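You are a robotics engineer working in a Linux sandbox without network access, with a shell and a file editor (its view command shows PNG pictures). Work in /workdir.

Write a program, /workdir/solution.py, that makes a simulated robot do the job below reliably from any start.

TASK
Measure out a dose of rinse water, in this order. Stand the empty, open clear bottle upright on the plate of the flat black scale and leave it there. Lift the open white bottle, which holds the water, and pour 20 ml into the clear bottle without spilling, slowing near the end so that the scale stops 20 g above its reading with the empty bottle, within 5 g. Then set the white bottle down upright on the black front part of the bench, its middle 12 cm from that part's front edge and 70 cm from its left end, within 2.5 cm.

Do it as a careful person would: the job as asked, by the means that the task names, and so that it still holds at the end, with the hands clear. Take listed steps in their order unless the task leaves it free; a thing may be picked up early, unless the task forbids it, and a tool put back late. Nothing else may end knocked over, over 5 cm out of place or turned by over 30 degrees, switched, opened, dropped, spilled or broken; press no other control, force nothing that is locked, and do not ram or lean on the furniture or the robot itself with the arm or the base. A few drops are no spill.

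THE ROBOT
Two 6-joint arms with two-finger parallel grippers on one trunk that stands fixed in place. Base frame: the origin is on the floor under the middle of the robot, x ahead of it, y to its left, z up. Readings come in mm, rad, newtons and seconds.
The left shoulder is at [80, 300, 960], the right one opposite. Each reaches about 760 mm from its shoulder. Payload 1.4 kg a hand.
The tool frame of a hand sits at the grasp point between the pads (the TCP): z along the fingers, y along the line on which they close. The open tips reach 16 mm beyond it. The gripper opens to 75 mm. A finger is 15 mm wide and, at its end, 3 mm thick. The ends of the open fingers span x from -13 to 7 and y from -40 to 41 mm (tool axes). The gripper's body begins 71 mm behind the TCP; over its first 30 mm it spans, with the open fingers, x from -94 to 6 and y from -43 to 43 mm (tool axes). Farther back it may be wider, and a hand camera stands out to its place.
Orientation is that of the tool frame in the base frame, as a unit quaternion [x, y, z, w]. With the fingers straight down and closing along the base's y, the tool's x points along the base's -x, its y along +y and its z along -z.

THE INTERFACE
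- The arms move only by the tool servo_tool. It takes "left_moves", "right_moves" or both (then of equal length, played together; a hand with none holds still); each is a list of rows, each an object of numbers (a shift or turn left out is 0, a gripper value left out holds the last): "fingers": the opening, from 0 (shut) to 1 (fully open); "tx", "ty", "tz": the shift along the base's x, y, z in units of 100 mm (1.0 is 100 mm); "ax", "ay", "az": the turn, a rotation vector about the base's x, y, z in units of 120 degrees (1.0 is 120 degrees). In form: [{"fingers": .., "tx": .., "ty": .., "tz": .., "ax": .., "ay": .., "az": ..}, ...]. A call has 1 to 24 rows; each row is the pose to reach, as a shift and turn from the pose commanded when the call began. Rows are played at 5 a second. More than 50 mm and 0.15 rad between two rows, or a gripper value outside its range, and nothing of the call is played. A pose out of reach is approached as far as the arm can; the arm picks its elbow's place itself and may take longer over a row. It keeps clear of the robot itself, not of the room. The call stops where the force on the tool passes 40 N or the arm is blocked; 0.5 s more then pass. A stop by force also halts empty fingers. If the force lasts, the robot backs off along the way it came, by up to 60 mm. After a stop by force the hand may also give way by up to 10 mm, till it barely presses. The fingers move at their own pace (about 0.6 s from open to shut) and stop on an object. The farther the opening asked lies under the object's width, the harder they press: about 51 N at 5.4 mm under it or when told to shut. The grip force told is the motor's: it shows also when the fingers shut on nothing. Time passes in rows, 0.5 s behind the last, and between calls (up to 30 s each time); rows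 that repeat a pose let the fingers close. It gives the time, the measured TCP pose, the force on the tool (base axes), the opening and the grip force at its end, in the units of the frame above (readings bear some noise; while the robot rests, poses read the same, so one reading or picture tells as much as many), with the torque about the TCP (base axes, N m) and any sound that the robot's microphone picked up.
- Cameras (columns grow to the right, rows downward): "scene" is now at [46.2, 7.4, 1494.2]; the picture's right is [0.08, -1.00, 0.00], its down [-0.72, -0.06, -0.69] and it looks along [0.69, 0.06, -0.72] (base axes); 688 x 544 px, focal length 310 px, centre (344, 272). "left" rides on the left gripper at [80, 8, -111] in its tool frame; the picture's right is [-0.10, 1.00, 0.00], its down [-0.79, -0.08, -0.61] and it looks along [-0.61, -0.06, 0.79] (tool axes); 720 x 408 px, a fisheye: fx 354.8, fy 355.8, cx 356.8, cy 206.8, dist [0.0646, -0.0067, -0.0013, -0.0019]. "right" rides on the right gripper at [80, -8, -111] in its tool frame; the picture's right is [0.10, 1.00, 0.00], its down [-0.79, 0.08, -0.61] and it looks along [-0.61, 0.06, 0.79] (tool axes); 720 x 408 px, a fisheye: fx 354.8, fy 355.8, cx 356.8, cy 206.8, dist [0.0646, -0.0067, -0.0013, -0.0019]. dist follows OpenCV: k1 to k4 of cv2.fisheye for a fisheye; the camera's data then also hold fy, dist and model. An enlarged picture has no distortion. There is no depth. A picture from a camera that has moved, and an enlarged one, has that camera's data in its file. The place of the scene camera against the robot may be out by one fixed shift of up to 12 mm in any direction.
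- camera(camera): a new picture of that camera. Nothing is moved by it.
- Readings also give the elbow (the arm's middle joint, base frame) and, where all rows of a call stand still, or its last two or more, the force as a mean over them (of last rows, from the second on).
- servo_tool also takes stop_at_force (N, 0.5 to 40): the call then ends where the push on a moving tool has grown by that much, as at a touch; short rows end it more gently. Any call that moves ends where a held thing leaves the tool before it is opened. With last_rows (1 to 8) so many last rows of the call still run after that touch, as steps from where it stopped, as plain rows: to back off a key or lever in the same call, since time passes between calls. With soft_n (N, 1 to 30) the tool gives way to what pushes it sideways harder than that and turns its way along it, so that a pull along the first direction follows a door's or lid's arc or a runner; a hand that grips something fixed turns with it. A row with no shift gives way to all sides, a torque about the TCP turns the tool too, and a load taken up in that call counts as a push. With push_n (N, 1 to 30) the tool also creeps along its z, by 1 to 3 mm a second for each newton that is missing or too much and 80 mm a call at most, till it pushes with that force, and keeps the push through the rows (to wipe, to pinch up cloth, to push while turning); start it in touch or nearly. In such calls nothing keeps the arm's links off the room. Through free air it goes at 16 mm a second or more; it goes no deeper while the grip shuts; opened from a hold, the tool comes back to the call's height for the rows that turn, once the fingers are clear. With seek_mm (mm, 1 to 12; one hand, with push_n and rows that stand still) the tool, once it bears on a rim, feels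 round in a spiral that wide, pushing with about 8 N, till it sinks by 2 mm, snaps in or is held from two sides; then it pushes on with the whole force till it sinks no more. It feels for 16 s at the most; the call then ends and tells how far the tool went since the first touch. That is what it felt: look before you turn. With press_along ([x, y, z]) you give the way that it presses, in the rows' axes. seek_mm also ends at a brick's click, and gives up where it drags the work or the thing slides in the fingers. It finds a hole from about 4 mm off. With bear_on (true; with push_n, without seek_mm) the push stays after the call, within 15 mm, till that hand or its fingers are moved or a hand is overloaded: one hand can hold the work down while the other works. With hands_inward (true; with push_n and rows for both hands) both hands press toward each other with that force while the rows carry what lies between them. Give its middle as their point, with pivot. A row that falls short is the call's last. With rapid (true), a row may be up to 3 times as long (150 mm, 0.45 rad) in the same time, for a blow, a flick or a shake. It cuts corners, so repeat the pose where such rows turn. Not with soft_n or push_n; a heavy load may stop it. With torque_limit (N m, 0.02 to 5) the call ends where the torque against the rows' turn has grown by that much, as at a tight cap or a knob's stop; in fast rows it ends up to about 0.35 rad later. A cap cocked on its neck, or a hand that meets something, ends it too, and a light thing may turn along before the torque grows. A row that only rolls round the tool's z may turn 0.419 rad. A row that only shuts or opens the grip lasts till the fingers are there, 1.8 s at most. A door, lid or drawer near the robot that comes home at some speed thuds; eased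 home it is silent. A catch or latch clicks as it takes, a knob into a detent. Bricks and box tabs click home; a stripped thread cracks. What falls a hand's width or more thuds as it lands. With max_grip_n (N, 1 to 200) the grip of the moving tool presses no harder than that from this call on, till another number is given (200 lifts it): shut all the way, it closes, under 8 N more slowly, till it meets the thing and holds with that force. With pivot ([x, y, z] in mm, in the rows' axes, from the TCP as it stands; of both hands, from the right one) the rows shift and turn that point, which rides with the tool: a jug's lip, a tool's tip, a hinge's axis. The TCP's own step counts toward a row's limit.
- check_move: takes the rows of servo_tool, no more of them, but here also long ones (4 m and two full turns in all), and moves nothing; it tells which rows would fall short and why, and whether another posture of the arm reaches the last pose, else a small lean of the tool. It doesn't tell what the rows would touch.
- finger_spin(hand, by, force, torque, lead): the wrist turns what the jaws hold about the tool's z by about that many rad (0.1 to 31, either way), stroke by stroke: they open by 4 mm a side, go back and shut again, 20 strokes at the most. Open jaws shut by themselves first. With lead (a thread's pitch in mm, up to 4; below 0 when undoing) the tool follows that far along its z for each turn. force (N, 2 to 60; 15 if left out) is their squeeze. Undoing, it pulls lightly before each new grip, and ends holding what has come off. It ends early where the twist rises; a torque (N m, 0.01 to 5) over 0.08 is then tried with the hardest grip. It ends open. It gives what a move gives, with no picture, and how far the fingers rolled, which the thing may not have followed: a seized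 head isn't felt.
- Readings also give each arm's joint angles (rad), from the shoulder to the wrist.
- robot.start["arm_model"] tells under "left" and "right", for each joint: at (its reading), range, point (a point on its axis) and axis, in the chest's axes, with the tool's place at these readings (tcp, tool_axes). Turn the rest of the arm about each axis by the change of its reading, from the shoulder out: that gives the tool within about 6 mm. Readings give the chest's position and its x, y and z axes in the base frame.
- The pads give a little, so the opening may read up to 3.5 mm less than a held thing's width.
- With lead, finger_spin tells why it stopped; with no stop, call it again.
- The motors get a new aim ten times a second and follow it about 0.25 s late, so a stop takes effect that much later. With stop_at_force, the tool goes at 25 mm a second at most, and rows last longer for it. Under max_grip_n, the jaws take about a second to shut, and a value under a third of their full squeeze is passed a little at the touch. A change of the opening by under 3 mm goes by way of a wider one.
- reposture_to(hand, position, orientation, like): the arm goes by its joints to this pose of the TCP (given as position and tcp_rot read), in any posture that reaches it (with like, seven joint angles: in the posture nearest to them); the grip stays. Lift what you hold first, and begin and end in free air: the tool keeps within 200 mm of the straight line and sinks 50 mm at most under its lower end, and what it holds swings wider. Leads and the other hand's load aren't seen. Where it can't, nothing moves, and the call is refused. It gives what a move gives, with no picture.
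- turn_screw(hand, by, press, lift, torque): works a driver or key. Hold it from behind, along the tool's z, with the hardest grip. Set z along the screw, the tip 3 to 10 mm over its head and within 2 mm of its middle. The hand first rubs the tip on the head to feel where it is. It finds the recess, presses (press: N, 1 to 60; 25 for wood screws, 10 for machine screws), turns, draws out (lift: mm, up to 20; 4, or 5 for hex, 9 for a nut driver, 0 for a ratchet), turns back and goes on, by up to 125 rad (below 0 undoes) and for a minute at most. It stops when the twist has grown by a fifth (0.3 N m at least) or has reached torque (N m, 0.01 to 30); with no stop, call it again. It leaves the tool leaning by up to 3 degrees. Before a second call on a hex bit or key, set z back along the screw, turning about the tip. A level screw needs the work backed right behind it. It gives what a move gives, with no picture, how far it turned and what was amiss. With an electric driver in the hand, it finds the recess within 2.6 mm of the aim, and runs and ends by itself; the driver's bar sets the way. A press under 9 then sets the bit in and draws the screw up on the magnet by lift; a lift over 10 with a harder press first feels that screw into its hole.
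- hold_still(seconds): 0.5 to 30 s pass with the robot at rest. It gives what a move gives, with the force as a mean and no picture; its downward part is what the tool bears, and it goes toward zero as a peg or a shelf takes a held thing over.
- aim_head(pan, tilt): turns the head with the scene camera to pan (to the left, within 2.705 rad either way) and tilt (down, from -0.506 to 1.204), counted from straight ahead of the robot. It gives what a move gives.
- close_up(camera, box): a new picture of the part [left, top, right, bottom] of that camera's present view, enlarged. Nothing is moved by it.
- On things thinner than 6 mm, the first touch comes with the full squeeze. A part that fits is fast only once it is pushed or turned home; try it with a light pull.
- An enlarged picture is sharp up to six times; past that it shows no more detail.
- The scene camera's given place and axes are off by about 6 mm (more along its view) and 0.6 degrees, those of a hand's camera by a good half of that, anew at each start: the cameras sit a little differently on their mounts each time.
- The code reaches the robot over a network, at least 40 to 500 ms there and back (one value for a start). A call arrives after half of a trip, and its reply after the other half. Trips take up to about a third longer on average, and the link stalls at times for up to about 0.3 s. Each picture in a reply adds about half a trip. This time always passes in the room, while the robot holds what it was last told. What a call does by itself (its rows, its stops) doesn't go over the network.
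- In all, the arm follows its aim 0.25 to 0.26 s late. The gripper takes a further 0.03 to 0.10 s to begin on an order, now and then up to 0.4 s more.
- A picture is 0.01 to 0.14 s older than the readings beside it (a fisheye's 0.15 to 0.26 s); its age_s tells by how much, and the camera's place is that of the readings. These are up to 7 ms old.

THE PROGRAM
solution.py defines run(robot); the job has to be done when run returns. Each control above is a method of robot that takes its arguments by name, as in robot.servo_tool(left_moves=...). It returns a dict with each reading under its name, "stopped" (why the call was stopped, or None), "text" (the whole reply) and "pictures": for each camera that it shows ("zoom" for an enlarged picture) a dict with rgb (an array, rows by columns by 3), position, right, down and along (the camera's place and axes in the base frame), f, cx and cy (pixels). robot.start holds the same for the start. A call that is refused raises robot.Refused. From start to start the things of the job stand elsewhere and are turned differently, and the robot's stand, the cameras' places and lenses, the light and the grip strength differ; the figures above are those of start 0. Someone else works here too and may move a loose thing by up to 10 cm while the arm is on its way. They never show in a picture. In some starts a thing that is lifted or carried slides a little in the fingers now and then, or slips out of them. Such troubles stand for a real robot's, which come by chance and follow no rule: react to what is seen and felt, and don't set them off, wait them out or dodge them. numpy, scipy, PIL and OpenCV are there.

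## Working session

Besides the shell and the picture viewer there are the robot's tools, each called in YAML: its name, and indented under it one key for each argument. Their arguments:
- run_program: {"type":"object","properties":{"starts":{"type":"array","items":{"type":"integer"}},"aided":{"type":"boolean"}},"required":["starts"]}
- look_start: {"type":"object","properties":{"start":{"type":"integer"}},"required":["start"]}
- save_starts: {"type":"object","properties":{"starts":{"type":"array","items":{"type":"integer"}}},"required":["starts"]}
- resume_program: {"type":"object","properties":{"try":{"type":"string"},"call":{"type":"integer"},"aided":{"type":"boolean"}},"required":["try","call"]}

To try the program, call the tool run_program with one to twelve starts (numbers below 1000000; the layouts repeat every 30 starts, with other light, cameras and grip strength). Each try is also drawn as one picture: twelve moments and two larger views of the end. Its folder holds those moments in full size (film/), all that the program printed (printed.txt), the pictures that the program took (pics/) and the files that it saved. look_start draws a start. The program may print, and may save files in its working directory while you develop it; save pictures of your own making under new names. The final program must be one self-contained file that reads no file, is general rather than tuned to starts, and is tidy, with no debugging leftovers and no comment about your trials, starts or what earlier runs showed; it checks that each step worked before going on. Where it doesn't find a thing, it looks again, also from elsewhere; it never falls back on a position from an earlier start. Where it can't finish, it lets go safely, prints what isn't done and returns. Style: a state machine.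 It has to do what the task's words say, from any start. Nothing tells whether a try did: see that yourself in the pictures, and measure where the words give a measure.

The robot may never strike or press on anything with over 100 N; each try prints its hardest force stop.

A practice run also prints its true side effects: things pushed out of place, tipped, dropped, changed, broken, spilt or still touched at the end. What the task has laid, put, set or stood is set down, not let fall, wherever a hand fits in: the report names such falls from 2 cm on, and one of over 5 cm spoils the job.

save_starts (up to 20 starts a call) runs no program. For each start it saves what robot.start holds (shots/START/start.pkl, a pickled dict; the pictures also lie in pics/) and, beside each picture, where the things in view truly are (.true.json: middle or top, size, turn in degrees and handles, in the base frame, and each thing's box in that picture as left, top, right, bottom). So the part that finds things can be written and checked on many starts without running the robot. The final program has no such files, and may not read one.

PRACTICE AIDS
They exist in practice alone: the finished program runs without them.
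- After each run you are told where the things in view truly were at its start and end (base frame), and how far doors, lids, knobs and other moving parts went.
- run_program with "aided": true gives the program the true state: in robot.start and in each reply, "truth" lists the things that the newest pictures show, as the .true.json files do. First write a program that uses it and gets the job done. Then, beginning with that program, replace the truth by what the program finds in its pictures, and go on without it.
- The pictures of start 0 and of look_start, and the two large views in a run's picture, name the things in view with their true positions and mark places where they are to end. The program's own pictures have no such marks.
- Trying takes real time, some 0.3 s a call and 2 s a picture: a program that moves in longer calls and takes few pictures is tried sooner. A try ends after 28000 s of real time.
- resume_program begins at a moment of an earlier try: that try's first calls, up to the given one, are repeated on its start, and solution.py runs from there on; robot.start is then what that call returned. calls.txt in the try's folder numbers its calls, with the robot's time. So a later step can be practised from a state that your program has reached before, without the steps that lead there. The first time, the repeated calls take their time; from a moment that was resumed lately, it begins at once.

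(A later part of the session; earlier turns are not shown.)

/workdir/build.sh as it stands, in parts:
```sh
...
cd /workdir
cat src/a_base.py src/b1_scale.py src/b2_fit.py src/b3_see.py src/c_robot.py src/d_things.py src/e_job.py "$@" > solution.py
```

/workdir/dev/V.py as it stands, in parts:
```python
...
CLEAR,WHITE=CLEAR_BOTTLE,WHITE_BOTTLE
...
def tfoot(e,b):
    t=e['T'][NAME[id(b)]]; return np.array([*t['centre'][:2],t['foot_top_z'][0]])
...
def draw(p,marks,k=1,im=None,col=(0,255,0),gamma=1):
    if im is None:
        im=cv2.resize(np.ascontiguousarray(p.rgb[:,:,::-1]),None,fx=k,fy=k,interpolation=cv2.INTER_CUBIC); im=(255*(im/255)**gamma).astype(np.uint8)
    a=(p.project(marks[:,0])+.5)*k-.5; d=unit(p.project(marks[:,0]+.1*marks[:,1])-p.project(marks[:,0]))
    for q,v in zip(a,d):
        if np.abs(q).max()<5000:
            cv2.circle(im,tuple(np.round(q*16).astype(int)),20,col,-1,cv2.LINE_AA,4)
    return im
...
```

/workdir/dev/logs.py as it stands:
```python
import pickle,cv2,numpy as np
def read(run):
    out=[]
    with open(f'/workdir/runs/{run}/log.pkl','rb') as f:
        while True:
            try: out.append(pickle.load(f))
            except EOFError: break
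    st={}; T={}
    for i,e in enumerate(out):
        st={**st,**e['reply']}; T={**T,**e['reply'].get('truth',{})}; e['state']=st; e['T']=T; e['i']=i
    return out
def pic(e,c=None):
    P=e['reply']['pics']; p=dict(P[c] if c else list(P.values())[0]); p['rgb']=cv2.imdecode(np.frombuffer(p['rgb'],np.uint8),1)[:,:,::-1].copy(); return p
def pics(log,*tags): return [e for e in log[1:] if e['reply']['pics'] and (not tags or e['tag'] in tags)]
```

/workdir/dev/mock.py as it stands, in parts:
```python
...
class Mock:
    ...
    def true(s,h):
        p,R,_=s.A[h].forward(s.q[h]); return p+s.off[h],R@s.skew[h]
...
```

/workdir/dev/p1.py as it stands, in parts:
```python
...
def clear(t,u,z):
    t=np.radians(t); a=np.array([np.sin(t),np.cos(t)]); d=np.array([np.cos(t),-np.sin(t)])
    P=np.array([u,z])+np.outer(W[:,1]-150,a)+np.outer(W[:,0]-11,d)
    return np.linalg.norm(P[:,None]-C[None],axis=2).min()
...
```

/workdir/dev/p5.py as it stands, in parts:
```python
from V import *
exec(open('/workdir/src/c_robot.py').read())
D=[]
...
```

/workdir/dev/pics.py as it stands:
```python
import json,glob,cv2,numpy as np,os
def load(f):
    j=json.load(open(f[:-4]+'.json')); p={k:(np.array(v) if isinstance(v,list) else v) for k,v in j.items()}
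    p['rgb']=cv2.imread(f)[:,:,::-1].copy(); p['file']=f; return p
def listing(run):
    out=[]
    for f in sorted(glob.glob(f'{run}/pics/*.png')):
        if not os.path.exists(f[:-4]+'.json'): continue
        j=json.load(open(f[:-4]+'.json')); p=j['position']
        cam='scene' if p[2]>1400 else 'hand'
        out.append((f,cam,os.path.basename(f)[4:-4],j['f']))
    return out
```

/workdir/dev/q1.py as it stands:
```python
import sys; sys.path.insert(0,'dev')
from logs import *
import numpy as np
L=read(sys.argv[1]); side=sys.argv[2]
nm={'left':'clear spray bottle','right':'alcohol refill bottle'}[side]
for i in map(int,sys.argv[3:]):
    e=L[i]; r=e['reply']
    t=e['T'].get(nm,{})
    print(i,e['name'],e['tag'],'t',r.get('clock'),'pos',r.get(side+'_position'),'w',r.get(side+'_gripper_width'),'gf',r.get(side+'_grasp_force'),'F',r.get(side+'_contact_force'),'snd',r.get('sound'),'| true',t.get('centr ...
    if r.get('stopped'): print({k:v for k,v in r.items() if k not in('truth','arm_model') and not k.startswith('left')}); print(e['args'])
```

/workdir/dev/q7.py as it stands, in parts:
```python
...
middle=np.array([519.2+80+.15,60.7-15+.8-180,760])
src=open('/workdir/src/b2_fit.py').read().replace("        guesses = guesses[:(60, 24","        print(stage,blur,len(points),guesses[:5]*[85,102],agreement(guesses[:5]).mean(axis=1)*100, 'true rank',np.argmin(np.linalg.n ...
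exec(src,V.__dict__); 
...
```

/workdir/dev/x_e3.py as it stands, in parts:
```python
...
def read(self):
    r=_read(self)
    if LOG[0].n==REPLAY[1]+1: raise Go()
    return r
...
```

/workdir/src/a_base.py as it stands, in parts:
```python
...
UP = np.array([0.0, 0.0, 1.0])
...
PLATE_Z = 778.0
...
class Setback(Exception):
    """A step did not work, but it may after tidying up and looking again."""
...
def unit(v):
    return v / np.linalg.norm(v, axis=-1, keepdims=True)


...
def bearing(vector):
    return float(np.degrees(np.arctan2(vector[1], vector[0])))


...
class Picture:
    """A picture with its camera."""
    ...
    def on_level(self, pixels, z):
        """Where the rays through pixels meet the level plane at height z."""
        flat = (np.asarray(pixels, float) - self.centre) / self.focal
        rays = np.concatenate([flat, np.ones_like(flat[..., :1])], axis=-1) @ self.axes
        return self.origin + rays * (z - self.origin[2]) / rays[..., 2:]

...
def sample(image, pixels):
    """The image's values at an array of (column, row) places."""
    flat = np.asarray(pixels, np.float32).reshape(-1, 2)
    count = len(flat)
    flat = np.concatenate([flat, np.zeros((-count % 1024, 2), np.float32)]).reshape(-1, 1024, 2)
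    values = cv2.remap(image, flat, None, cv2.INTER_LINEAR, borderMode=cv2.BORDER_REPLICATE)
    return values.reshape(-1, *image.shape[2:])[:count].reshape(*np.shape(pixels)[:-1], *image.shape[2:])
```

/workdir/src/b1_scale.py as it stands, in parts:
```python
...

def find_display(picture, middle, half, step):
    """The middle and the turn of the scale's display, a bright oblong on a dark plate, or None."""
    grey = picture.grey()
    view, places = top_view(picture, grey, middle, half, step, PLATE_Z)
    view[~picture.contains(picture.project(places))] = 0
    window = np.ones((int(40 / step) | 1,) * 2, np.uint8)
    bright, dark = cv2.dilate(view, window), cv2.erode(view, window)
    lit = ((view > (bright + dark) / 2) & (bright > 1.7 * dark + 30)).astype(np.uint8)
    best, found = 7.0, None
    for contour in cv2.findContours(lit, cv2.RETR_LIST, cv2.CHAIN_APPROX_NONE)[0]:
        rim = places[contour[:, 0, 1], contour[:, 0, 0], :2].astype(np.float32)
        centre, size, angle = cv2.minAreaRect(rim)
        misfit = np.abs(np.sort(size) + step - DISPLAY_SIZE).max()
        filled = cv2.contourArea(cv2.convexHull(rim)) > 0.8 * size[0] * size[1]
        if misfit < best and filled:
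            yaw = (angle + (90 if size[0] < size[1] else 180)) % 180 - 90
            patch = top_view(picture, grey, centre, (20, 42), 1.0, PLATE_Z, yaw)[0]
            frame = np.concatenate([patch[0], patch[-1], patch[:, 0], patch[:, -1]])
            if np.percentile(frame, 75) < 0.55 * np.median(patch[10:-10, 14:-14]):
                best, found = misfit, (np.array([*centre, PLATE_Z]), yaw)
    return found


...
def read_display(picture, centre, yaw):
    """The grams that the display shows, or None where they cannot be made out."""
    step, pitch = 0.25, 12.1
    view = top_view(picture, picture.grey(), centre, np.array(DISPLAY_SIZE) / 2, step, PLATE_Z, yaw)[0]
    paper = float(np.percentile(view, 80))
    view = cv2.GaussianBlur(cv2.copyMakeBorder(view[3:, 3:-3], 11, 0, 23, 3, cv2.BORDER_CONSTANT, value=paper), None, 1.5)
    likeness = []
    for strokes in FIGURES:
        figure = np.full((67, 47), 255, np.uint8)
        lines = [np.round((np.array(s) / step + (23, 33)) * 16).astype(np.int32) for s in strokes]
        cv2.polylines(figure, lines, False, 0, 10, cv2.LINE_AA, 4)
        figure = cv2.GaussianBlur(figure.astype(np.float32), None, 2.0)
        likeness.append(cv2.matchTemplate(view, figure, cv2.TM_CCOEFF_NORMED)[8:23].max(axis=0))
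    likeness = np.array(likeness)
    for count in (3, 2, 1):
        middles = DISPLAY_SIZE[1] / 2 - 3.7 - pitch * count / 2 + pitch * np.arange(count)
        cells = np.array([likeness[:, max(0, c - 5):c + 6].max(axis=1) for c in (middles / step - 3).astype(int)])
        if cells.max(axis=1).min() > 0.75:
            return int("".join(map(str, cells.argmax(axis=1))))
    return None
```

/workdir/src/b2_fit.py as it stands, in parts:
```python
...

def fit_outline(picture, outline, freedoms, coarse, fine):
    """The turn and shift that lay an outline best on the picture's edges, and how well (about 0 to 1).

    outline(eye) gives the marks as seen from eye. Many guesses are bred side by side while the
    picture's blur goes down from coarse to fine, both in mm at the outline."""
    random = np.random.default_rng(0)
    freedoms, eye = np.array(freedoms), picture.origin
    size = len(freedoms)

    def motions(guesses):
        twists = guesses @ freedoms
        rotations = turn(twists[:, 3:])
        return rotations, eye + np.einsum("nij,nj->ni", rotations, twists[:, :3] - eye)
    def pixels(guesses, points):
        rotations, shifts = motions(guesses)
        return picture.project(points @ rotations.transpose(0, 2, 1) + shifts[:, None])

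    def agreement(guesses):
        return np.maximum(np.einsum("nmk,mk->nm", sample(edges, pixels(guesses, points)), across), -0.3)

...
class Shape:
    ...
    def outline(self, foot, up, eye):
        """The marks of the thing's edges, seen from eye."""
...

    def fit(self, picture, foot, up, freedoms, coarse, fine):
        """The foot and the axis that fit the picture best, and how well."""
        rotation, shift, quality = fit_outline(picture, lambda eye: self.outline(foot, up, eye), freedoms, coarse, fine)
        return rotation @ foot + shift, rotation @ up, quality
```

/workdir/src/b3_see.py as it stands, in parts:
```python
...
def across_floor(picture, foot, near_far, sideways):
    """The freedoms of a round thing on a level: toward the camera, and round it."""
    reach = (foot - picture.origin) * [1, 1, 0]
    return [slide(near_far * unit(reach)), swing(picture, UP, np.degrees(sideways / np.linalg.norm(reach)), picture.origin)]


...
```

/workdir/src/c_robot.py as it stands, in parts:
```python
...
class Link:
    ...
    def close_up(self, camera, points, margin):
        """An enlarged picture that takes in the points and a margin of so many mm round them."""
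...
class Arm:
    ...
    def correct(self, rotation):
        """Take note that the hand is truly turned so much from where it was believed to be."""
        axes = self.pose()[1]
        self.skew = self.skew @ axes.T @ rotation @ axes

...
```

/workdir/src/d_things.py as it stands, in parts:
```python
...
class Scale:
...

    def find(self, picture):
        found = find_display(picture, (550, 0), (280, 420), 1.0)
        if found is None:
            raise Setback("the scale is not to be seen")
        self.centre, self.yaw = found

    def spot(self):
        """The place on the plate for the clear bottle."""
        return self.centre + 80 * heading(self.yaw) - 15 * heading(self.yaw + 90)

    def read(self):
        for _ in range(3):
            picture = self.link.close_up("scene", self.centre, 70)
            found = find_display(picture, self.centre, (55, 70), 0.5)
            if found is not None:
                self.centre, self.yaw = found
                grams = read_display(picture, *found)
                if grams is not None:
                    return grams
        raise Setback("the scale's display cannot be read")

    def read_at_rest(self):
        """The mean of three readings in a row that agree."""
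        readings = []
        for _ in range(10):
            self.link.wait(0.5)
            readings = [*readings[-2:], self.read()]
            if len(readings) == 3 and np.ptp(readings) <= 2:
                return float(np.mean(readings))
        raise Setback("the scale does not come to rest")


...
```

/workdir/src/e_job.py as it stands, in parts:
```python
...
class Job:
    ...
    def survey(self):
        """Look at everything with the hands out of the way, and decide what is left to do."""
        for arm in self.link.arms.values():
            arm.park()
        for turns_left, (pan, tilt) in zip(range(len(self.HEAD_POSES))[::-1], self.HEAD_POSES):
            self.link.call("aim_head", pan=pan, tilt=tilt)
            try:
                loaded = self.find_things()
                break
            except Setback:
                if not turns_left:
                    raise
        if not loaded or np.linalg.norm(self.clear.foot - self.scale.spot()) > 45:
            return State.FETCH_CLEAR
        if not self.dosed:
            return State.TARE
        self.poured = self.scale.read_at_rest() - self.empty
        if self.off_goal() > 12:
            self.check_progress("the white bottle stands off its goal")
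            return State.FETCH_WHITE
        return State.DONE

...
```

```bash
cd /workdir; cat > dev/ocr_set.py <<'E'
from V import *
import glob
out=[]
for d in sorted(glob.glob('runs/01[478]_start*'))+sorted(glob.glob('runs/02*_start*')):
    run=d.split('/')[1]
    if not os.path.exists(d+'/log.pkl'): continue
    L=read(run); n=0
    for e in L:
        if e['tag']=='read' and e['reply']['pics'] and e['name']=='close_up':
            n+=1
            if run=='018_start25' and n>12: break
            p=dict(list(e['reply']['pics'].values())[0]); out.append((run,e['i'],p,np.array(e['T']['parcel scale pan']['top'])-[98,0,0] if 'parcel scale pan' in e['T'] else None))
pickle.dump(out,open('v/ocr_set.pkl','wb')); print(len(out))
E
python dev/ocr_set.py
cat > dev/ocr_t.py <<'E'
from V import *
import V
S=pickle.load(open('v/ocr_set.pkl','rb'))
src=open('src/b1_scale.py').read()
src=src.replace("        if cells.max(axis=1).min() >","        DBG.append((count,cells))\n        if cells.max(axis=1).min() >").replace("            if np.percentile(frame, 75) <","            RAT.append(np.percentile(frame,75)/np.median(patch[10:-10, 14:-14]))\n            if np.percentile(frame, 75) <")
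DBG=[];RAT=[]; exec(src)
res=[]
for run,i,p,c in S:
    p=dict(p); p['rgb']=cv2.imdecode(np.frombuffer(p['rgb'],np.uint8),1)[:,:,::-1].copy(); p=Picture(p)
    c=p.on_level(np.array([p.width/2,p.height/2]),PLATE_Z)
    RAT.clear(); f=find_display(p,c,(55,70),0.5); DBG.clear()
    g=None if f is None else read_display(p,*f)
    res.append(dict(run=run,i=i,f=f,g=g,rat=list(RAT),cells=dict(DBG)))
    if g is None: print(run,i,f is not None,np.round(RAT,2),{k:(v.argmax(1),np.round(np.sort(v,1)[:,-2:],2).tolist()) for k,v in DBG if k==2})
pickle.dump(res,open(sys.argv[1],'wb'))
E
time python dev/ocr_t.py v/ocr_old.pkl
```

```text
938
018_start25 9 False [] {}
018_start25 10 False [] {}
018_start25 11 False [] {}
018_start25 14 False [] {}
018_start25 15 False [] {}
018_start25 16 False [] {}
018_start25 19 False [] {}
018_start25 20 False [] {}
018_start25 21 False [] {}
018_start25 24 False [] {}
018_start25 25 False [] {}
018_start25 26 False [] {}
018_start28 194 False [] {}
018_start28 196 False [] {}
018_start28 198 False [] {}
018_start28 200 False [] {}
018_start28 240 False [] {}
018_start28 318 False [] {}
018_start28 320 False [] {}
018_start28 321 False [] {}
018_start28 322 False [] {}
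018_start28 324 False [] {}
018_start28 326 False [] {}
018_start28 328 False [] {}
018_start28 330 False [] {}
018_start28 331 False [] {}
018_start28 332 False [] {}
018_start28 364 False [] {}
018_start28 399 False [] {}
018_start28 443 False [] {}
018_start28 445 False [] {}
018_start28 446 False [] {}
018_start28 447 False [] {}
real	0m39.529s
user	0m35.217s
sys	0m5.221s
```

```bash
cd /workdir; python - <<'E'
s=open('src/b1_scale.py').read()
old=s[s.index("    window = np.ones"):s.index("        rim = places[contour")]
new='''    window, speck = (np.ones((int(size / step) | 1,) * 2, np.uint8) for size in (40, 3))
    bright, dark = cv2.dilate(cv2.erode(view, speck), window), cv2.erode(view, window)
    contours = []
    for level in (0.5, 0.75):
        lit = ((view > dark + level * (bright - dark)) & (bright > dark + 50)).astype(np.uint8)
        contours += cv2.findContours(cv2.morphologyEx(lit, cv2.MORPH_OPEN, speck), cv2.RETR_LIST, cv2.CHAIN_APPROX_NONE)[0]
    best, found = 7.0, None
    for contour in contours:
'''
s=s.replace(old,new).replace("np.percentile(frame, 75) < 0.55 *","np.percentile(frame, 75) < 0.7 *")
open('src/b1_scale.py','w').write(s)
E
python dev/ocr_t.py v/ocr_new.pkl
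cat > dev/ocr_c.py <<'E'
import pickle,numpy as np
a=pickle.load(open('v/ocr_old.pkl','rb')); b=pickle.load(open('v/ocr_new.pkl','rb'))
for x,y in zip(a,b):
    if x['g']!=y['g']: print(x['run'],x['i'],x['g'],y['g'],np.round(y['rat'],2),end=' | ')
d=np.array([[*(x['f'][0]-y['f'][0])[:2],x['f'][1]-y['f'][1]] for x,y in zip(a,b) if x['f'] and y['f']]); print('\n',d.mean(0),d.std(0),np.abs(d).max(0))
good=[];sec=[];wrong=[]
for y in b:
    if y['g'] is None: continue
    n=len(str(y['g'])); c=np.sort(y['cells'][n],1); good.append((c[:,-1].min(),(c[:,-1]-c[:,-2]).min(),y['run'],y['i'],y['g']))
    wrong+=[(v.max(1).min(),y['run'],y['i'],y['g'],k) for k,v in y['cells'].items() if k!=n]
print(sorted(good)[:6]); print(sorted(good,key=lambda g:g[1])[:8]); print(sorted(wrong)[-6:])
E
python dev/ocr_c.py; ls shots | wc -l; cat dev/t_ocr.py | head -30
```

```text
018_start25 9 None 0 [0.52 0.53] | 018_start25 10 None 0 [0.52 0.53] | 018_start25 11 None 0 [0.52 0.52] | 018_start25 14 None 0 [0.52] | 018_start25 15 None 0 [0.52] | 018_start25 16 None 0 [0.52 0.53] | 018_start25 19 None 0 [0.52] | 018_start25 20 None 0 [0.52 0.52] | 018_start25 21 None 0 [0.52 0.52] | 018_start25 24 None 0 [0.53 0.53] | 018_start25 25 None 0 [0.54] | 018_start25 26 None 0 [0.53 0.53] | 018_start28 194 None 47 [0.28 0.28] | 018_start28 196 None 48 [0.28 0.28] | 018_start28 198 None 49 [0.28 0.28] | 018_start28 200 None 51 [0.28 0.28] | 018_start28 240 None 54 [0.28 0.28] | 018_start28 318 None 54 [0.28 0.28] | 018_start28 320 None 54 [0.28 0.28] | 018_start28 321 None 54 [0.28 0.28] | 018_start28 322 None 54 [0.29 0.28] | 018_start28 324 None 54 [0.28 0.28] | 018_start28 326 None 54 [0.28 0.28] | 018_start28 328 None 54 [0.29 0.29] | 018_start28 330 None 54 [0.28 0.28] | 018_start28 331 None 54 [0.28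 0.28] | 018_start28 332 None 54 [0.29 0.28] | 018_start28 364 None 54 [0.28 0.27] | 018_start28 399 None 54 [0.28 0.28] | 018_start28 443 None 54 [0.28 0.28] | 018_start28 445 None 54 [0.28 0.28] | 018_start28 446 None 54 [0.29 0.28] | 018_start28 447 None 54 [0.28 0.28] | 
 [-0.0856474   0.02442789  0.01702155] [0.29586899 0.15980331 0.36111681] [1.49993896 0.5        1.39718103]
[(np.float32(0.88359284), np.float32(0.19123906), '014_start6', 129, 54), (np.float32(0.88427997), np.float32(0.19151711), '014_start6', 135, 57), (np.float32(0.88433796), np.float32(0.1901753), '014_start6', 125, 51), (np.float32(0.8843821), np.float32(0.19142532), '014_start6', 131, 55), (np.float32(0.89243704), np.float32(0.19785172), '018_start28', 208, 54), (np.float32(0.8925889), np.float32(0.39706448), '018_start28', 191, 44)]
[(np.float32(0.9148101), np.float32(0.06772876), '014_start6', 120, 46), (np.float32(0.9146647), np.float32(0.068811655), '014_start6', 118, 46), (np.float32(0.91606575), np.float32(0.07058376), '014_start6', 133, 56), (np.float32(0.92772794), np.float32(0.07352054), '018_start21', 196, 60), (np.float32(0.9269216), np.float32(0.07369208), '018_start21', 192, 60), (np.float32(0.9276787), np.float32(0.0740177), '018_start21', 198, 60), (np.float32(0.9276375), np.float32(0.07428151), '018_start21', 200, 60), (np.float32(0.9272448), np.float32(0.074349105), '018_start26', 135, 56)]
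[(np.float32(0.33075908), '018_start27', 9, 0, 3), (np.float32(0.33249763), '018_start23', 9, 0, 3), (np.float32(0.3391752), '018_start25', 20, 0, 3), (np.float32(0.34077832), '018_start25', 11, 0, 3), (np.float32(0.35039225), '017_start16', 9, 0, 3), (np.float32(0.35305542), '018_start20', 28, 0, 3)]
30
import sys; sys.path.insert(0,'/workdir/dev')
src=open('/workdir/src/a_base.py').read()+open('/workdir/src/b1_scale.py').read().replace("        if cells.max","        DBG.append(np.sort(cells)[:,-2:].round(2).tolist())\n        if cells.max")
DBG=[]; exec(src)
from pics import *; import pickle,time
fs=['runs/006_start0/pics/033_zoom.png','runs/006_start0/pics/042_zoom.png']+[f for f,c,k,F in listing('runs/009_start0') if c=='scene' and F>1000][12:]
for f in fs:
    p=Picture(load(f)); DBG.clear(); t=time.time(); d=find_display(p,[507,110],(40,60),.5)
    print(f,d,d and read_display(p,*d),DBG,round(time.time()-t,2))
for s in range(30):
    S=pickle.load(open(f'shots/{s}/start.pkl','rb')); p=Picture(S['pictures']['scene'])
    T={t['name']:t for t in json.load(open(f'shots/{s}/pics/000_scene.true.json'))['things']}
    d=find_display(p,[550,0],(250,400),1.)
    print(s,d and (d[0]-T['parcel scale pan']['top']).round(1),d and round(d[1],1))
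```

```bash
cd /workdir; sed -i 's/cells.max(axis=1).min() > 0.75/cells.max(axis=1).min() > 0.7/' src/b1_scale.py; cat > dev/find_t.py <<'E'
from V import *
import glob
src=open('src/b1_scale.py').read()
src=src.replace("        if misfit < best and filled:","        if misfit < 7 and filled:").replace("                best, found = misfit, (np.array([*centre, PLATE_Z]), yaw)","                C.append((round(float(misfit),1),np.round(centre).tolist()))\n                if misfit<best: best, found = misfit, (np.array([*centre, PLATE_Z]), yaw)")
C=[]; exec(src)
def one(name,p,top):
    C.clear(); d=find_display(p,(550,0),(280,420),1.)
    err=None if d is None else d[0]-top+[98,0,0]
    far=[c for c in C if np.linalg.norm(c[1]-top[:2]+[98,0])>20]
    if err is None or np.abs(err).max()>15 or far or abs(d[1])>3: print(name,err,d and round(d[1],1),C)
    return min([c[0] for c in C],default=9)
m=[]
for s in range(30):
    S=pickle.load(open(f'shots/{s}/start.pkl','rb')); T={t['name']:t for t in json.load(open(f'shots/{s}/pics/000_scene.true.json'))['things']}
    m.append(one(s,Picture(S['pictures']['scene']),np.array(T['parcel scale pan']['top'])))
for d in sorted(glob.glob('runs/01[478]_start*')):
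    L=read(d.split('/')[1])
    for e in [e for e in L if e['tag']=='find_things' and e['reply']['pics']][:8]: m.append(one((d,e['i']),Picture(pic(e)),np.array(e['T']['parcel scale pan']['top'])))
print(len(m),np.percentile(m,[0,50,90,100]))
E
python dev/find_t.py
```

```text
0 [-13.  17.   0.] 0.0 [(2.6, [507.0, 110.0]), (0.6, [507.0, 110.0])]
11 [12. -6.  0.] 0.0 [(2.6, [478.0, 14.0]), (0.6, [478.0, 14.0]), (4.5, [536.0, -341.0])]
18 [-6.   3.5  0. ] 0.0 [(2.6, [516.0, 74.0]), (0.6, [516.0, 74.0]), (3.5, [540.0, -322.0])]
21 [17.5  2.5  0. ] 0.0 [(3.6, [536.0, 22.0]), (1.6, [536.0, 22.0]), (6.5, [562.0, -334.0])]
22 [-12.    1.5   0. ] 0.0 [(0.6, [549.0, 22.0]), (2.5, [549.0, 22.0]), (6.5, [535.0, -320.0])]
('runs/018_start21', 8) [17.9  1.5  0. ] -1.0 [(2.6, [536.0, 22.0]), (0.7, [537.0, 21.0])]
('runs/018_start21', 191) [17.5  1.   0. ] 0.0 [(2.6, [536.0, 22.0]), (0.5, [536.0, 21.0])]
93 [0.5 1.4 1.6 2.5]
```

```bash
cd /workdir; python - <<'E'
s=open('src/b1_scale.py').read()
s=s.replace('''def find_display(picture, middle, half, step):
    """The middle and the turn of the scale's display, a bright oblong on a dark plate, or None."""''','''def find_displays(picture, middle, half, step):
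    """The middles and turns of bright oblongs on a darker ground that may be the scale's display, the likeliest first."""''')
s=s.replace("    best, found = 7.0, None\n","    found = []\n").replace("if misfit < best and filled:","if misfit < 7 and filled:")
s=s.replace("""                best, found = misfit, (np.array([*centre, PLATE_Z]), yaw)
    return found""","""                found.append((misfit, yaw, *centre))
    return [(np.array([x, y, PLATE_Z]), yaw) for _, yaw, x, y in sorted(found)]""")
open('src/b1_scale.py','w').write(s)

s=open('src/d_things.py').read()
old=s[s.index("    def find(self, picture):"):s.index("    def spot(self):")]
s=s.replace(old,'''    def find(self, picture):
        if all(self.read_near(centre) is None for centre, _ in find_displays(picture, (550, 0), (280, 420), 1.0)):
            raise Setback("the scale is not to be seen")

''')
old=s[s.index("    def read(self):"):s.index("    def read_at_rest(self):")]
s=s.replace(old,'''    def read_near(self, place):
        """The grams on a display near a place, which is then taken for the scale's, or None."""
        picture = self.link.close_up("scene", place, 70)
        for centre, yaw in find_displays(picture, place, (55, 70), 0.5):
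            grams = read_display(picture, centre, yaw)
            if grams is not None:
                self.centre, self.yaw = centre, yaw
                return grams
        return None

    def read(self):
        for _ in range(3):
            grams = self.read_near(self.centre)
            if grams is not None:
                return grams
        raise Setback("the scale's display cannot be read")

''')
open('src/d_things.py','w').write(s)

s=open('src/b2_fit.py').read()
s=s.replace('''def fit_outline(picture, outline, freedoms, coarse, fine):''','''def fit_outline(picture, outline, freedoms, coarse, fine, reversed_worth=-1.0):''')
s=s.replace('''coarse to fine, both in mm at the outline."""''','''coarse to fine, both in mm at the outline. reversed_worth is how
    much an edge counts whose darker side is the one that should be brighter."""''')
s=s.replace('''        return np.maximum(np.einsum("nmk,mk->nm", sample(edges, pixels(guesses, points)), across), -0.3)''','''        slopes = np.einsum("nmk,mk->nm", sample(edges, pixels(guesses, points)), across)
        return np.maximum(np.where(slopes < 0, -reversed_worth * slopes, slopes), -0.3)''')
s=s.replace('''    def fit(self, picture, foot, up, freedoms, coarse, fine):''','''    def fit(self, picture, foot, up, freedoms, *options):''').replace("freedoms, coarse, fine)\n        return rotation @ foot","freedoms, *options)\n        return rotation @ foot")
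open('src/b2_fit.py','w').write(s)
E
cat > dev/refit2.py <<'E'
from V import *
import V,collections
W=[float(x) for x in sys.argv[1].split(',')]; res=collections.defaultdict(list)
for run in sys.argv[2:]:
    L=read(run)
    for f in pickle.load(open(f'/workdir/runs/{run}/fits.pkl','rb')):
        if f['who']!='sight' or f['shape']!='WHITE_BOTTLE': continue
        if run=='018_start28' and 100<f['i']<480 and f['i'] not in (248,250,252,283,372): continue
        p=Picture(pic(L[f['i']])); p.origin,p.axes=f['origin'],f['axes']
        p.seen=np.unpackbits(f['seen'])[:p.seen.size].reshape(p.seen.shape).astype(np.float32)
        o=f['r']; out=[]
        for w in W:
            r=WHITE.fit(p,*f['args'],w); d=r[0]+76*r[1]-o[0]-76*o[1]
            foot=f['args'][0]; side=np.cross(UP,unit((foot-p.origin)*[1,1,0])); ch=[]
            if f['args'][2][0][:3]@f['args'][2][0][:3]>100 or f['i']%4==0:
                for sg in (1,-1):
                    fr=[*across_floor(p,foot+sg*90*side,20,20),*f['args'][2][2:]]; ch.append(WHITE.fit(p,foot+sg*90*side,UP,fr,3,.5,w)[2])
            out.append('%.2f %s %.1f° ch %.2f'%(r[2],d,np.degrees(np.linalg.norm(r[1]-o[1])),max(ch,default=0)))
        print(run,f['i'],'%.2f'%o[2],' | '.join(out),flush=True)
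E
timeout 560 python dev/refit2.py 0.3,0.7 018_start28 018_start26 018_start29 014_start5
```

```text
018_start28 55 0.76 0.85 [ 0.1 -0.  -0. ] 0.1° ch 0.51 | 0.91 [ 0. -0. -0.] 0.5° ch 0.62
018_start28 57 0.79 0.86 [0.1 0.  0. ] 0.1° ch 0.00 | 0.91 [0.1 0.  0. ] 0.1° ch 0.00
018_start28 59 0.84 0.88 [-0.  -0.  -0.2] 0.3° ch 0.00 | 0.91 [-0.1 -0.  -0.3] 0.6° ch 0.00
018_start28 61 0.84 0.92 [0.1 0.  0.2] 0.0° ch 0.00 | 0.96 [0.1 0.  0.2] 0.2° ch 0.00
018_start28 63 0.84 0.92 [0.  0.  0.1] 0.1° ch 0.00 | 0.97 [0.2 0.1 0.3] 0.1° ch 0.00
018_start28 96 0.70 0.80 [0.3 0.1 0. ] 0.4° ch 0.50 | 0.86 [0.3 0.  0.1] 0.2° ch 0.59
018_start28 98 0.67 0.76 [-0.  -0.  -0.1] 0.2° ch 0.00 | 0.82 [-0.2 -0.1 -0.2] 0.3° ch 0.00
018_start28 100 0.78 0.84 [-0.1 -0.1 -0.3] 0.5° ch 0.58 | 0.84 [0.9 0.2 0.5] 0.4° ch 0.54
018_start28 248 0.56 0.72 [-19.1  -3.3  -2.1] 0.4° ch 0.50 | 0.80 [-18.8  -3.3  -2.1] 0.5° ch 0.59
018_start28 250 0.61 0.81 [-8.8 -1.5 -3.1] 1.1° ch 0.00 | 0.83 [-6.1 -0.8 -1.7] 1.1° ch 0.00
018_start28 252 0.87 0.90 [0.2 0.1 0.1] 0.4° ch 0.53 | 0.92 [0.4 0.1 0.1] 0.5° ch 0.61
018_start28 283 0.65 0.76 [ 0.3  0.1 -0.1] 0.4° ch 0.55 | 0.83 [ 0.5  0.1 -0.1] 0.5° ch 0.53
018_start28 372 0.67 0.77 [-0.1 -0.1 -0.1] 0.6° ch 0.58 | 0.84 [ 0.1 -0.2 -0.2] 1.0° ch 0.56
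018_start28 487 0.62 0.73 [0.3 0.  0.1] 0.0° ch 0.62 | 0.80 [1.1 0.2 0.2] 0.3° ch 0.53
018_start28 489 0.67 0.75 [ 0.3 -0.  -0. ] 0.2° ch 0.00 | 0.80 [0.4 0.  0. ] 0.3° ch 0.00
018_start28 491 0.62 0.70 [-1.  -0.3 -0.9] 0.7° ch 0.00 | 0.73 [0.8 0.2 0.8] 0.3° ch 0.00
018_start28 515 0.48 0.47 [ 1.6  0.1 -0.4] 0.8° ch 0.47 | 0.60 [-15.3  -3.5   8.6] 2.6° ch 0.56
018_start26 52 0.83 0.89 [-0.1 -0.1 -0. ] 0.3° ch 0.89 | 0.92 [-0.1 -0.1 -0. ] 0.3° ch 0.92
018_start26 54 0.89 0.93 [ 0.  -0.   0.1] 0.0° ch 0.00 | 0.96 [ 0. -0. -0.] 0.2° ch 0.00
018_start26 56 0.90 0.94 [ 0.  -0.  -0.1] 0.0° ch 0.59 | 0.96 [ 0.1 -0.  -0.1] 0.2° ch 0.71
018_start26 58 0.78 0.88 [ 0.1 -0.   0. ] 0.1° ch 0.00 | 0.95 [ 0.  -0.1 -0.1] 0.2° ch 0.00
018_start26 60 0.82 0.89 [-0. -0. -0.] 0.0° ch 0.47 | 0.94 [ 0.  -0.   0.1] 0.1° ch 0.50
018_start29 54 0.80 0.89 [ 0. -0.  0.] 0.2° ch 0.46 | 0.95 [-0.1 -0.  -0. ] 0.7° ch 0.55
018_start29 56 0.80 0.87 [-0.  0. -0.] 0.3° ch 0.48 | 0.92 [ 0.  0. -0.] 0.1° ch 0.63
018_start29 58 0.88 0.92 [ 0.1  0.1 -0.1] 0.1° ch 0.00 | 0.96 [ 0.  0. -0.] 0.1° ch 0.00
018_start29 60 0.71 0.80 [ 0.1  0.  -0. ] 0.6° ch 0.48 | 0.87 [ 0.2  0.  -0.1] 0.6° ch 0.65
014_start5 50 0.81 0.90 [0.3 0.1 0.1] 0.4° ch 0.56 | 0.94 [ 0.2 -0.  -0. ] 0.1° ch 0.61
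014_start5 52 0.79 0.85 [ 0. -0.  0.] 0.0° ch 0.46 | 0.89 [ 0.1 -0.  -0. ] 0.2° ch 0.55
014_start5 54 0.90 0.93 [ 0. -0. -0.] 0.1° ch 0.00 | 0.95 [ 0.  -0.   0.1] 0.1° ch 0.00
014_start5 56 0.90 0.98 [ 0.  -0.  -0.1] 0.1° ch 0.51 | 1.00 [0.2 0.1 0.3] 0.1° ch 0.52
014_start5 58 0.90 0.94 [-0.  -0.   0.1] 0.1° ch 0.00 | 0.98 [0.1 0.  0.1] 0.1° ch 0.00
```

```bash
cd /workdir; python dev/q1.py 018_start28 right 408 410 412 484 486 487 488 489 490 491 512 514 515 | cut -c1-200; sed -n 284,312p runs/018_start28/printed.txt | cut -c1-150; python - <<'E'
import sys; sys.path.insert(0,'/workdir/dev')
from V import *
L=read('018_start28')
for i in (406,408,410,412,486,488,490,514): print(i,np.degrees(L[i]['state']['right_joint angles']))
E
```

```text
408 servo_tool move t 523.8 pos [559.4, -166.1, 875.4] w 74.8 gf 0.0 F [-4.2, -1.0, 1.8] snd None | true [664.0, -140.0, 835.0] 0 None
410 servo_tool move t 525.9 pos [605.5, -156.4, 849.0] w 74.8 gf 0.2 F [-6.6, 0.0, 3.8] snd None | true [664.0, -140.0, 835.0] 0 None
412 servo_tool move t 528.0 pos [635.6, -145.4, 849.0] w 74.8 gf 0.0 F [-5.3, -2.4, 2.7] snd None | true [664.0, -140.0, 835.0] 0 None
484 servo_tool travel t 630.3 pos [511.3, -173.0, 902.0] w 75.0 gf 0.2 F [-4.8, -1.1, 0.7] snd None | true [666.0, -137.0, 835.0] 0 None
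486 close_up look_for t None pos None w None gf None F None snd None | true [666.0, -137.0, 835.0] 0 None
487 camera sight t None pos None w None gf None F None snd None | true [666.0, -137.0, 835.0] 0 None
488 servo_tool move t 634.0 pos [559.1, -163.5, 870.2] w 75.0 gf 0.2 F [-4.5, 0.0, 2.4] snd None | true [666.0, -137.0, 835.0] 0 None
489 camera sight t None pos None w None gf None F None snd None | true [666.0, -137.0, 835.0] 0 None
490 servo_tool move t 635.8 pos [598.2, -151.4, 846.6] w 75.0 gf 0.1 F [-5.9, -2.0, 3.5] snd None | true [666.0, -137.0, 835.0] 0 None
491 camera sight t None pos None w None gf None F None snd None | true [666.0, -137.0, 835.0] 0 None
512 servo_tool travel t 673.9 pos [490.3, -171.0, 899.4] w 75.0 gf 0.1 F [-0.2, -0.5, 1.4] snd None | true [666.0, -137.0, 835.0] 0 None
514 close_up look_for t None pos None w None gf None F None snd None | true [666.0, -137.0, 835.0] 0 None
515 camera sight t None pos None w None gf None F None snd None | true [666.0, -137.0, 835.0] 0 None
 610.9 #473   look_for clear bottle 35 [1.06] [-3.9 -1.6  0. ]
 610.9 #474   look_for white bottle 85 [0.87] [-3.4 -4.5  0. ]
 610.9 #474   goal err [-7.7 -1.6  0. ] display [492.7  20.2 778. ] 0.0
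 610.9 #474 TARE [2563 s]
 620.4 #477   sight clear bottle 14 [0.99] arm-true [ 1.3  5.3 -5.4] skew [-1.8  0.5  1.9] slip [3.8 5.4 1.8] tilt 0
 622.4 #479   grams 54 
 623.6 #481   grams 54 
 624.9 #483   grams 54 
 624.9 #483 FETCH_WHITE [2582 s]
 630.3 #486   look_for white bottle 12 [0.86] [-3.4 -4.7  0. ]
 630.3 #487   sight white bottle 20 [0.62] arm-true [-0.4  2.5 10.5] skew [ 0.9  1.5 -2.6] slip [-4.6 -0.6  4.5] tilt 0
 634.0 #489   sight white bottle 8 [0.67] arm-true [-7.9  2.4  9.9] skew [ 0.8  1.4 -2.3] slip [-4.6 -0.6  4.5] tilt 0
 634.0 #489     off centre 1.7
 635.8 #491   sight white bottle 8 [0.62] arm-true [-22.8  11.3   9.5] skew [ 0.5  2.5 -1.5] slip [-4.6 -0.6  4.5] tilt 0
 635.8 #491   qualities []
FETCH_WHITE: the white bottle has moved
 635.8 #491 RECOVER [2609 s]
 635.8 #491 SURVEY [2609 s]
 654.1 #500   grams 54 
 654.1 #501   look_for clear bottle 35 [1.06] [-3.8 -1.6 -0. ]
 654.1 #502   look_for white bottle 85 [0.88] [-3.4 -4.6  0. ]
 654.1 #502   goal err [-7.7 -2.   0. ] display [492.4  20.2 778. ] -1.0050888061523438
 654.1 #502 TARE [2649 s]
 663.8 #505   sight clear bottle 14 [0.99] arm-true [ 1.7  4.6 -4.9] skew [-1.7  0.4  1.8] slip [3.8 5.4 1.8] tilt 0
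 665.9 #507   grams 54 
 667.1 #509   grams 54 
 668.4 #511   grams 54 
 668.4 #511 FETCH_WHITE [2674 s]
 673.9 #514   look_for white bottle 12 [0.89] [-3.4 -4.7  0. ]
406 [ 14.8  13.4   0.  131.8 -27.8  88.7   3.1]
408 [ 14.3  27.5   0.  123.9 -38.9  88.4   2.6]
410 [ 14.1  40.3   0.  114.7 -47.2  88.4   2.6]
412 [ 14.4  45.    0.  105.2 -42.7  88.3   2.7]
486 [ 14.9  14.3   0.  131.6 -29.9  88.7   3.2]
488 [ 14.6  28.7   0.  124.6 -41.5  88.5   2.3]
490 [ 14.9  40.6   0.  117.1 -51.2  88.6   2.1]
514 [ 16.3  11.1   0.  136.8 -32.3  89.4   1.9]
```

```bash
cd /workdir; cat > dev/s9.py <<'E'
from V import *
run='018_start28'; L=read(run); ims=[]
for f in pickle.load(open(f'/workdir/runs/{run}/fits.pkl','rb')):
    if f['i'] in (411,491,515,407) and f['who']=='sight':
        p=Picture(pic(L[f['i']])); raw=p.origin.copy(); p.origin,p.axes=f['origin'],f['axes']; S=WHITE
        t=tfoot(L[f['i']],WHITE); print(f['i'],'fit-true',f['r'][0]-t,'up',f['r'][1]*57,'prior',f['args'][0]-t,'cam',p.origin,raw,L[f['i']]['reply']['pics']['right'].get('age_s'))
        im=draw(p,S.outline(f['r'][0],f['r'][1],p.origin),1); im=draw(p,S.outline(t+[-2,3,11.5],UP,p.origin),1,im,(0,0,255))
        ims.append(im[::-1,::-1])
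cv2.imwrite('v/a.png',np.vstack([np.hstack(ims[:2]),np.hstack(ims[2:])]))
E
python dev/s9.py
```

```text
407 fit-true [ 0.9  1.3 13.1] up [ 0.3  0.1 57. ] prior [-2.7  6.1 10.4] cam [ 381.  -216.   883.6] [ 377.5 -215.8  879. ] 0.226
411 fit-true [-1.3  1.9 12. ] up [-0.1 -0.3 57. ] prior [ 0.7  0.2 12.7] cam [ 485.1 -195.2  809.5] [ 482.  -195.   805.8] 0.249
491 fit-true [-21.   10.6  10.3] up [-1.3  0.5 57. ] prior [-7.9  2.4  9.9] cam [ 473.  -188.7  805.5] [ 476.7 -191.7  800.2] 0.233
515 fit-true [-84.5  25.4  -2.4] up [ 2.9  3.  56.8] prior [-22.8  11.3   9.5] cam [ 340.9 -203.6  882.4] [ 364.3 -214.9  874.3] 0.252
```

View /workdir/v/a.png

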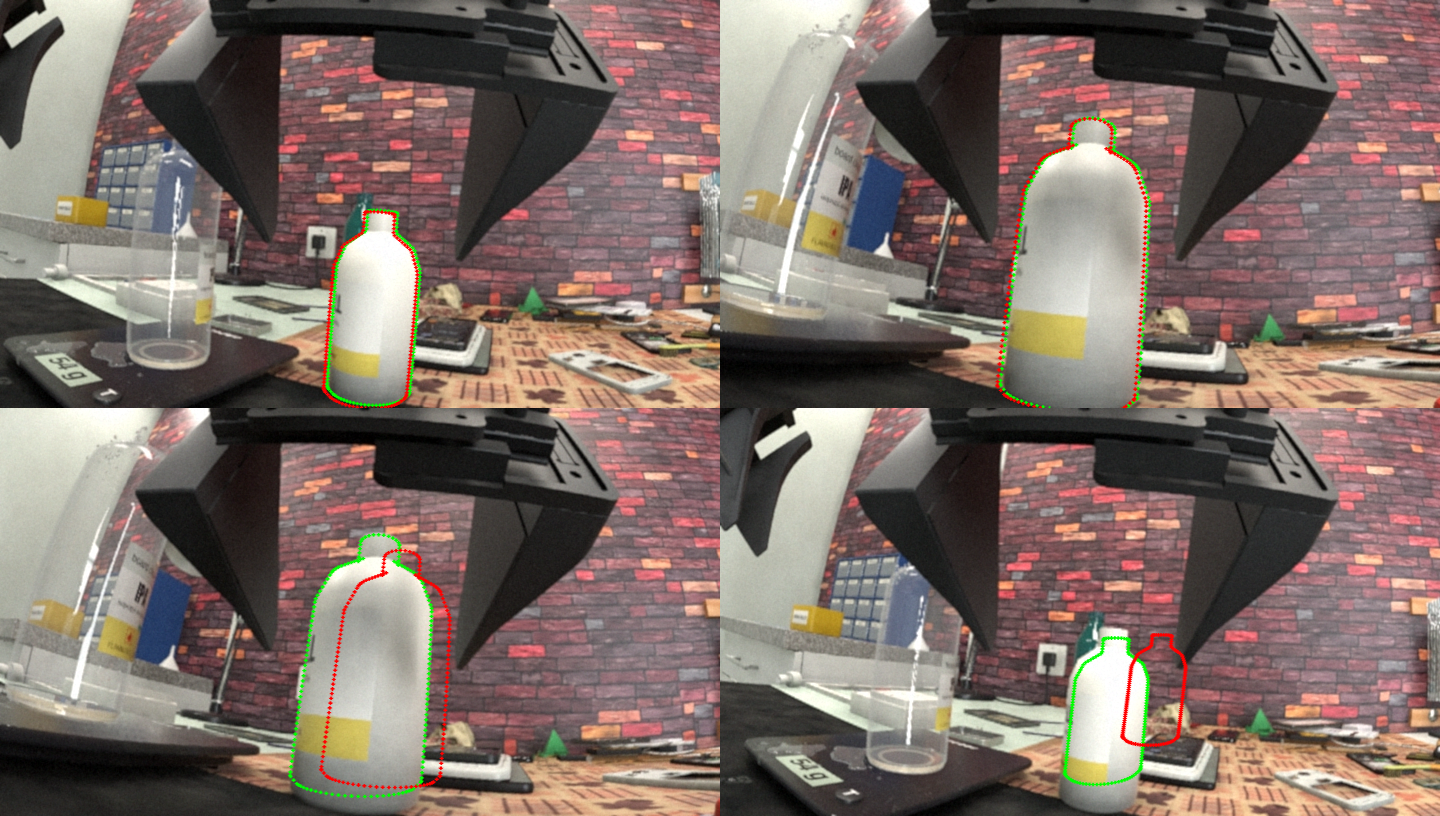

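```bash
cd /workdir; python - <<'E'
import sys; sys.path.insert(0,'/workdir/dev')
from V import *
L=read('018_start28')
for i in (60,110,260,300,385,420,488,490,492,516):
    print(i,['%.1e'%np.abs(a['skew']@a['skew'].T-np.eye(3)).max() for a in L[i]['arms'].values()])
E
```

```text
60 ['6.1e-13', '2.0e-15']
110 ['5.5e-12', '4.4e-12']
260 ['4.4e-10', '3.6e-10']
300 ['4.0e-09', '8.7e-08']
385 ['1.1e-07', '7.0e-06']
420 ['3.2e-07', '5.1e-03']
488 ['2.6e-05', '1.5e-02']
490 ['2.6e-05', '4.6e-02']
492 ['2.6e-05', '1.3e-01']
516 ['7.8e-05', '1.3e-01']
```

```bash
cd /workdir; python - <<'E'
s=open('src/c_robot.py').read()
s=s.replace("self.skew = self.skew @ axes.T @ rotation @ axes","self.skew = Rotation.from_matrix(self.skew @ axes.T @ rotation @ axes).as_matrix()")
open('src/c_robot.py','w').write(s)
E
python - <<'E'
import sys; sys.path.insert(0,'/workdir/dev')
from V import *
import glob
for f in sorted(glob.glob('runs/*/fits.pkl')):
    run=f.split('/')[1]; L=read(run); R=[]
    for g in pickle.load(open(f,'rb')):
        if g.get('shape')=='WHITE_MOUTH' and g['i']<260:
            t=L[g['i']]['T']['alcohol refill bottle']['tilt']; a=lambda u:np.degrees(np.arccos(u[2]))
            R.append((t,a(g['args'][1])-t,a(g['r'][1])-t,bearing(g['r'][1])-bearing(g['args'][1]),bearing(g['axes'][2])))
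    R=np.array(R); print(run,'first',R[:5,:4].tolist().__repr__()[:0],np.round(R[:6,1],1),np.round(R[:6,2],1),'later read',R[6:,1].mean().round(1),'ring',R[6:,2].mean().round(1),R[6:,2].std().round(1),'az',R[6:,3].mean().round(1))
E
```

```text
014_start5 first  [1.6 1.6 1.2 0.9 0.8 0.8] [ 0.1 -0.2 -0.5 -0.8  0.5 -1. ] later read 1.2 ring -0.1 0.6 az 1.7
014_start6 first  [-0.1 -0.1 -0.1 -0.1 -0.2 -0.2] [-0.3 -0.9 -0.4 -1.   0.1 -1. ] later read -0.1 ring 0.1 0.6 az -0.0
014_start7 first  [0.8 0.8 0.8 1.  0.4 0.4] [-0.1  0.1 -0.1  0.1  1.6 -0.3] later read 0.8 ring 0.6 0.6 az 0.8
014_start9 first  [0.9 0.9 1.  2.  2.  2. ] [-0.9 -0.6 -0.5  0.5  1.2 -0.7] later read 1.6 ring 0.1 0.7 az 4.0
018_start19 first  [1.5 1.5 1.4 1.1 2.  2. ] [ 0.3  0.2  0.1 -0.1  1.8  0.8] later read 1.6 ring 1.5 0.8 az 3.7
018_start22 first  [1.5 1.6 2.2 2.  2.  2. ] [-0.1  0.2  0.6  0.6  0.5 -0.1] later read 2.2 ring 1.3 0.8 az 1.1
018_start26 first  [0.9 1.  0.8 0.1 0.2 0.2] [ 0.2 -0.2  0.1 -1.1  0.3 -0.4] later read 0.4 ring 0.2 0.6 az -2.4
018_start28 first  [1.6 1.7 2.  2.2 3.7 3.9] [-0.4 -0.3  0.  -0.7  0.6  2.2] later read 3.4 ring 3.2 0.8 az 6.3
018_start29 first  [0.9 0.9 1.  1.  0.9 0.9] [-0.2 -0.  -0.5  0.1  1.5 -0.3] later read 1.0 ring 1.2 0.8 az 1.5
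```

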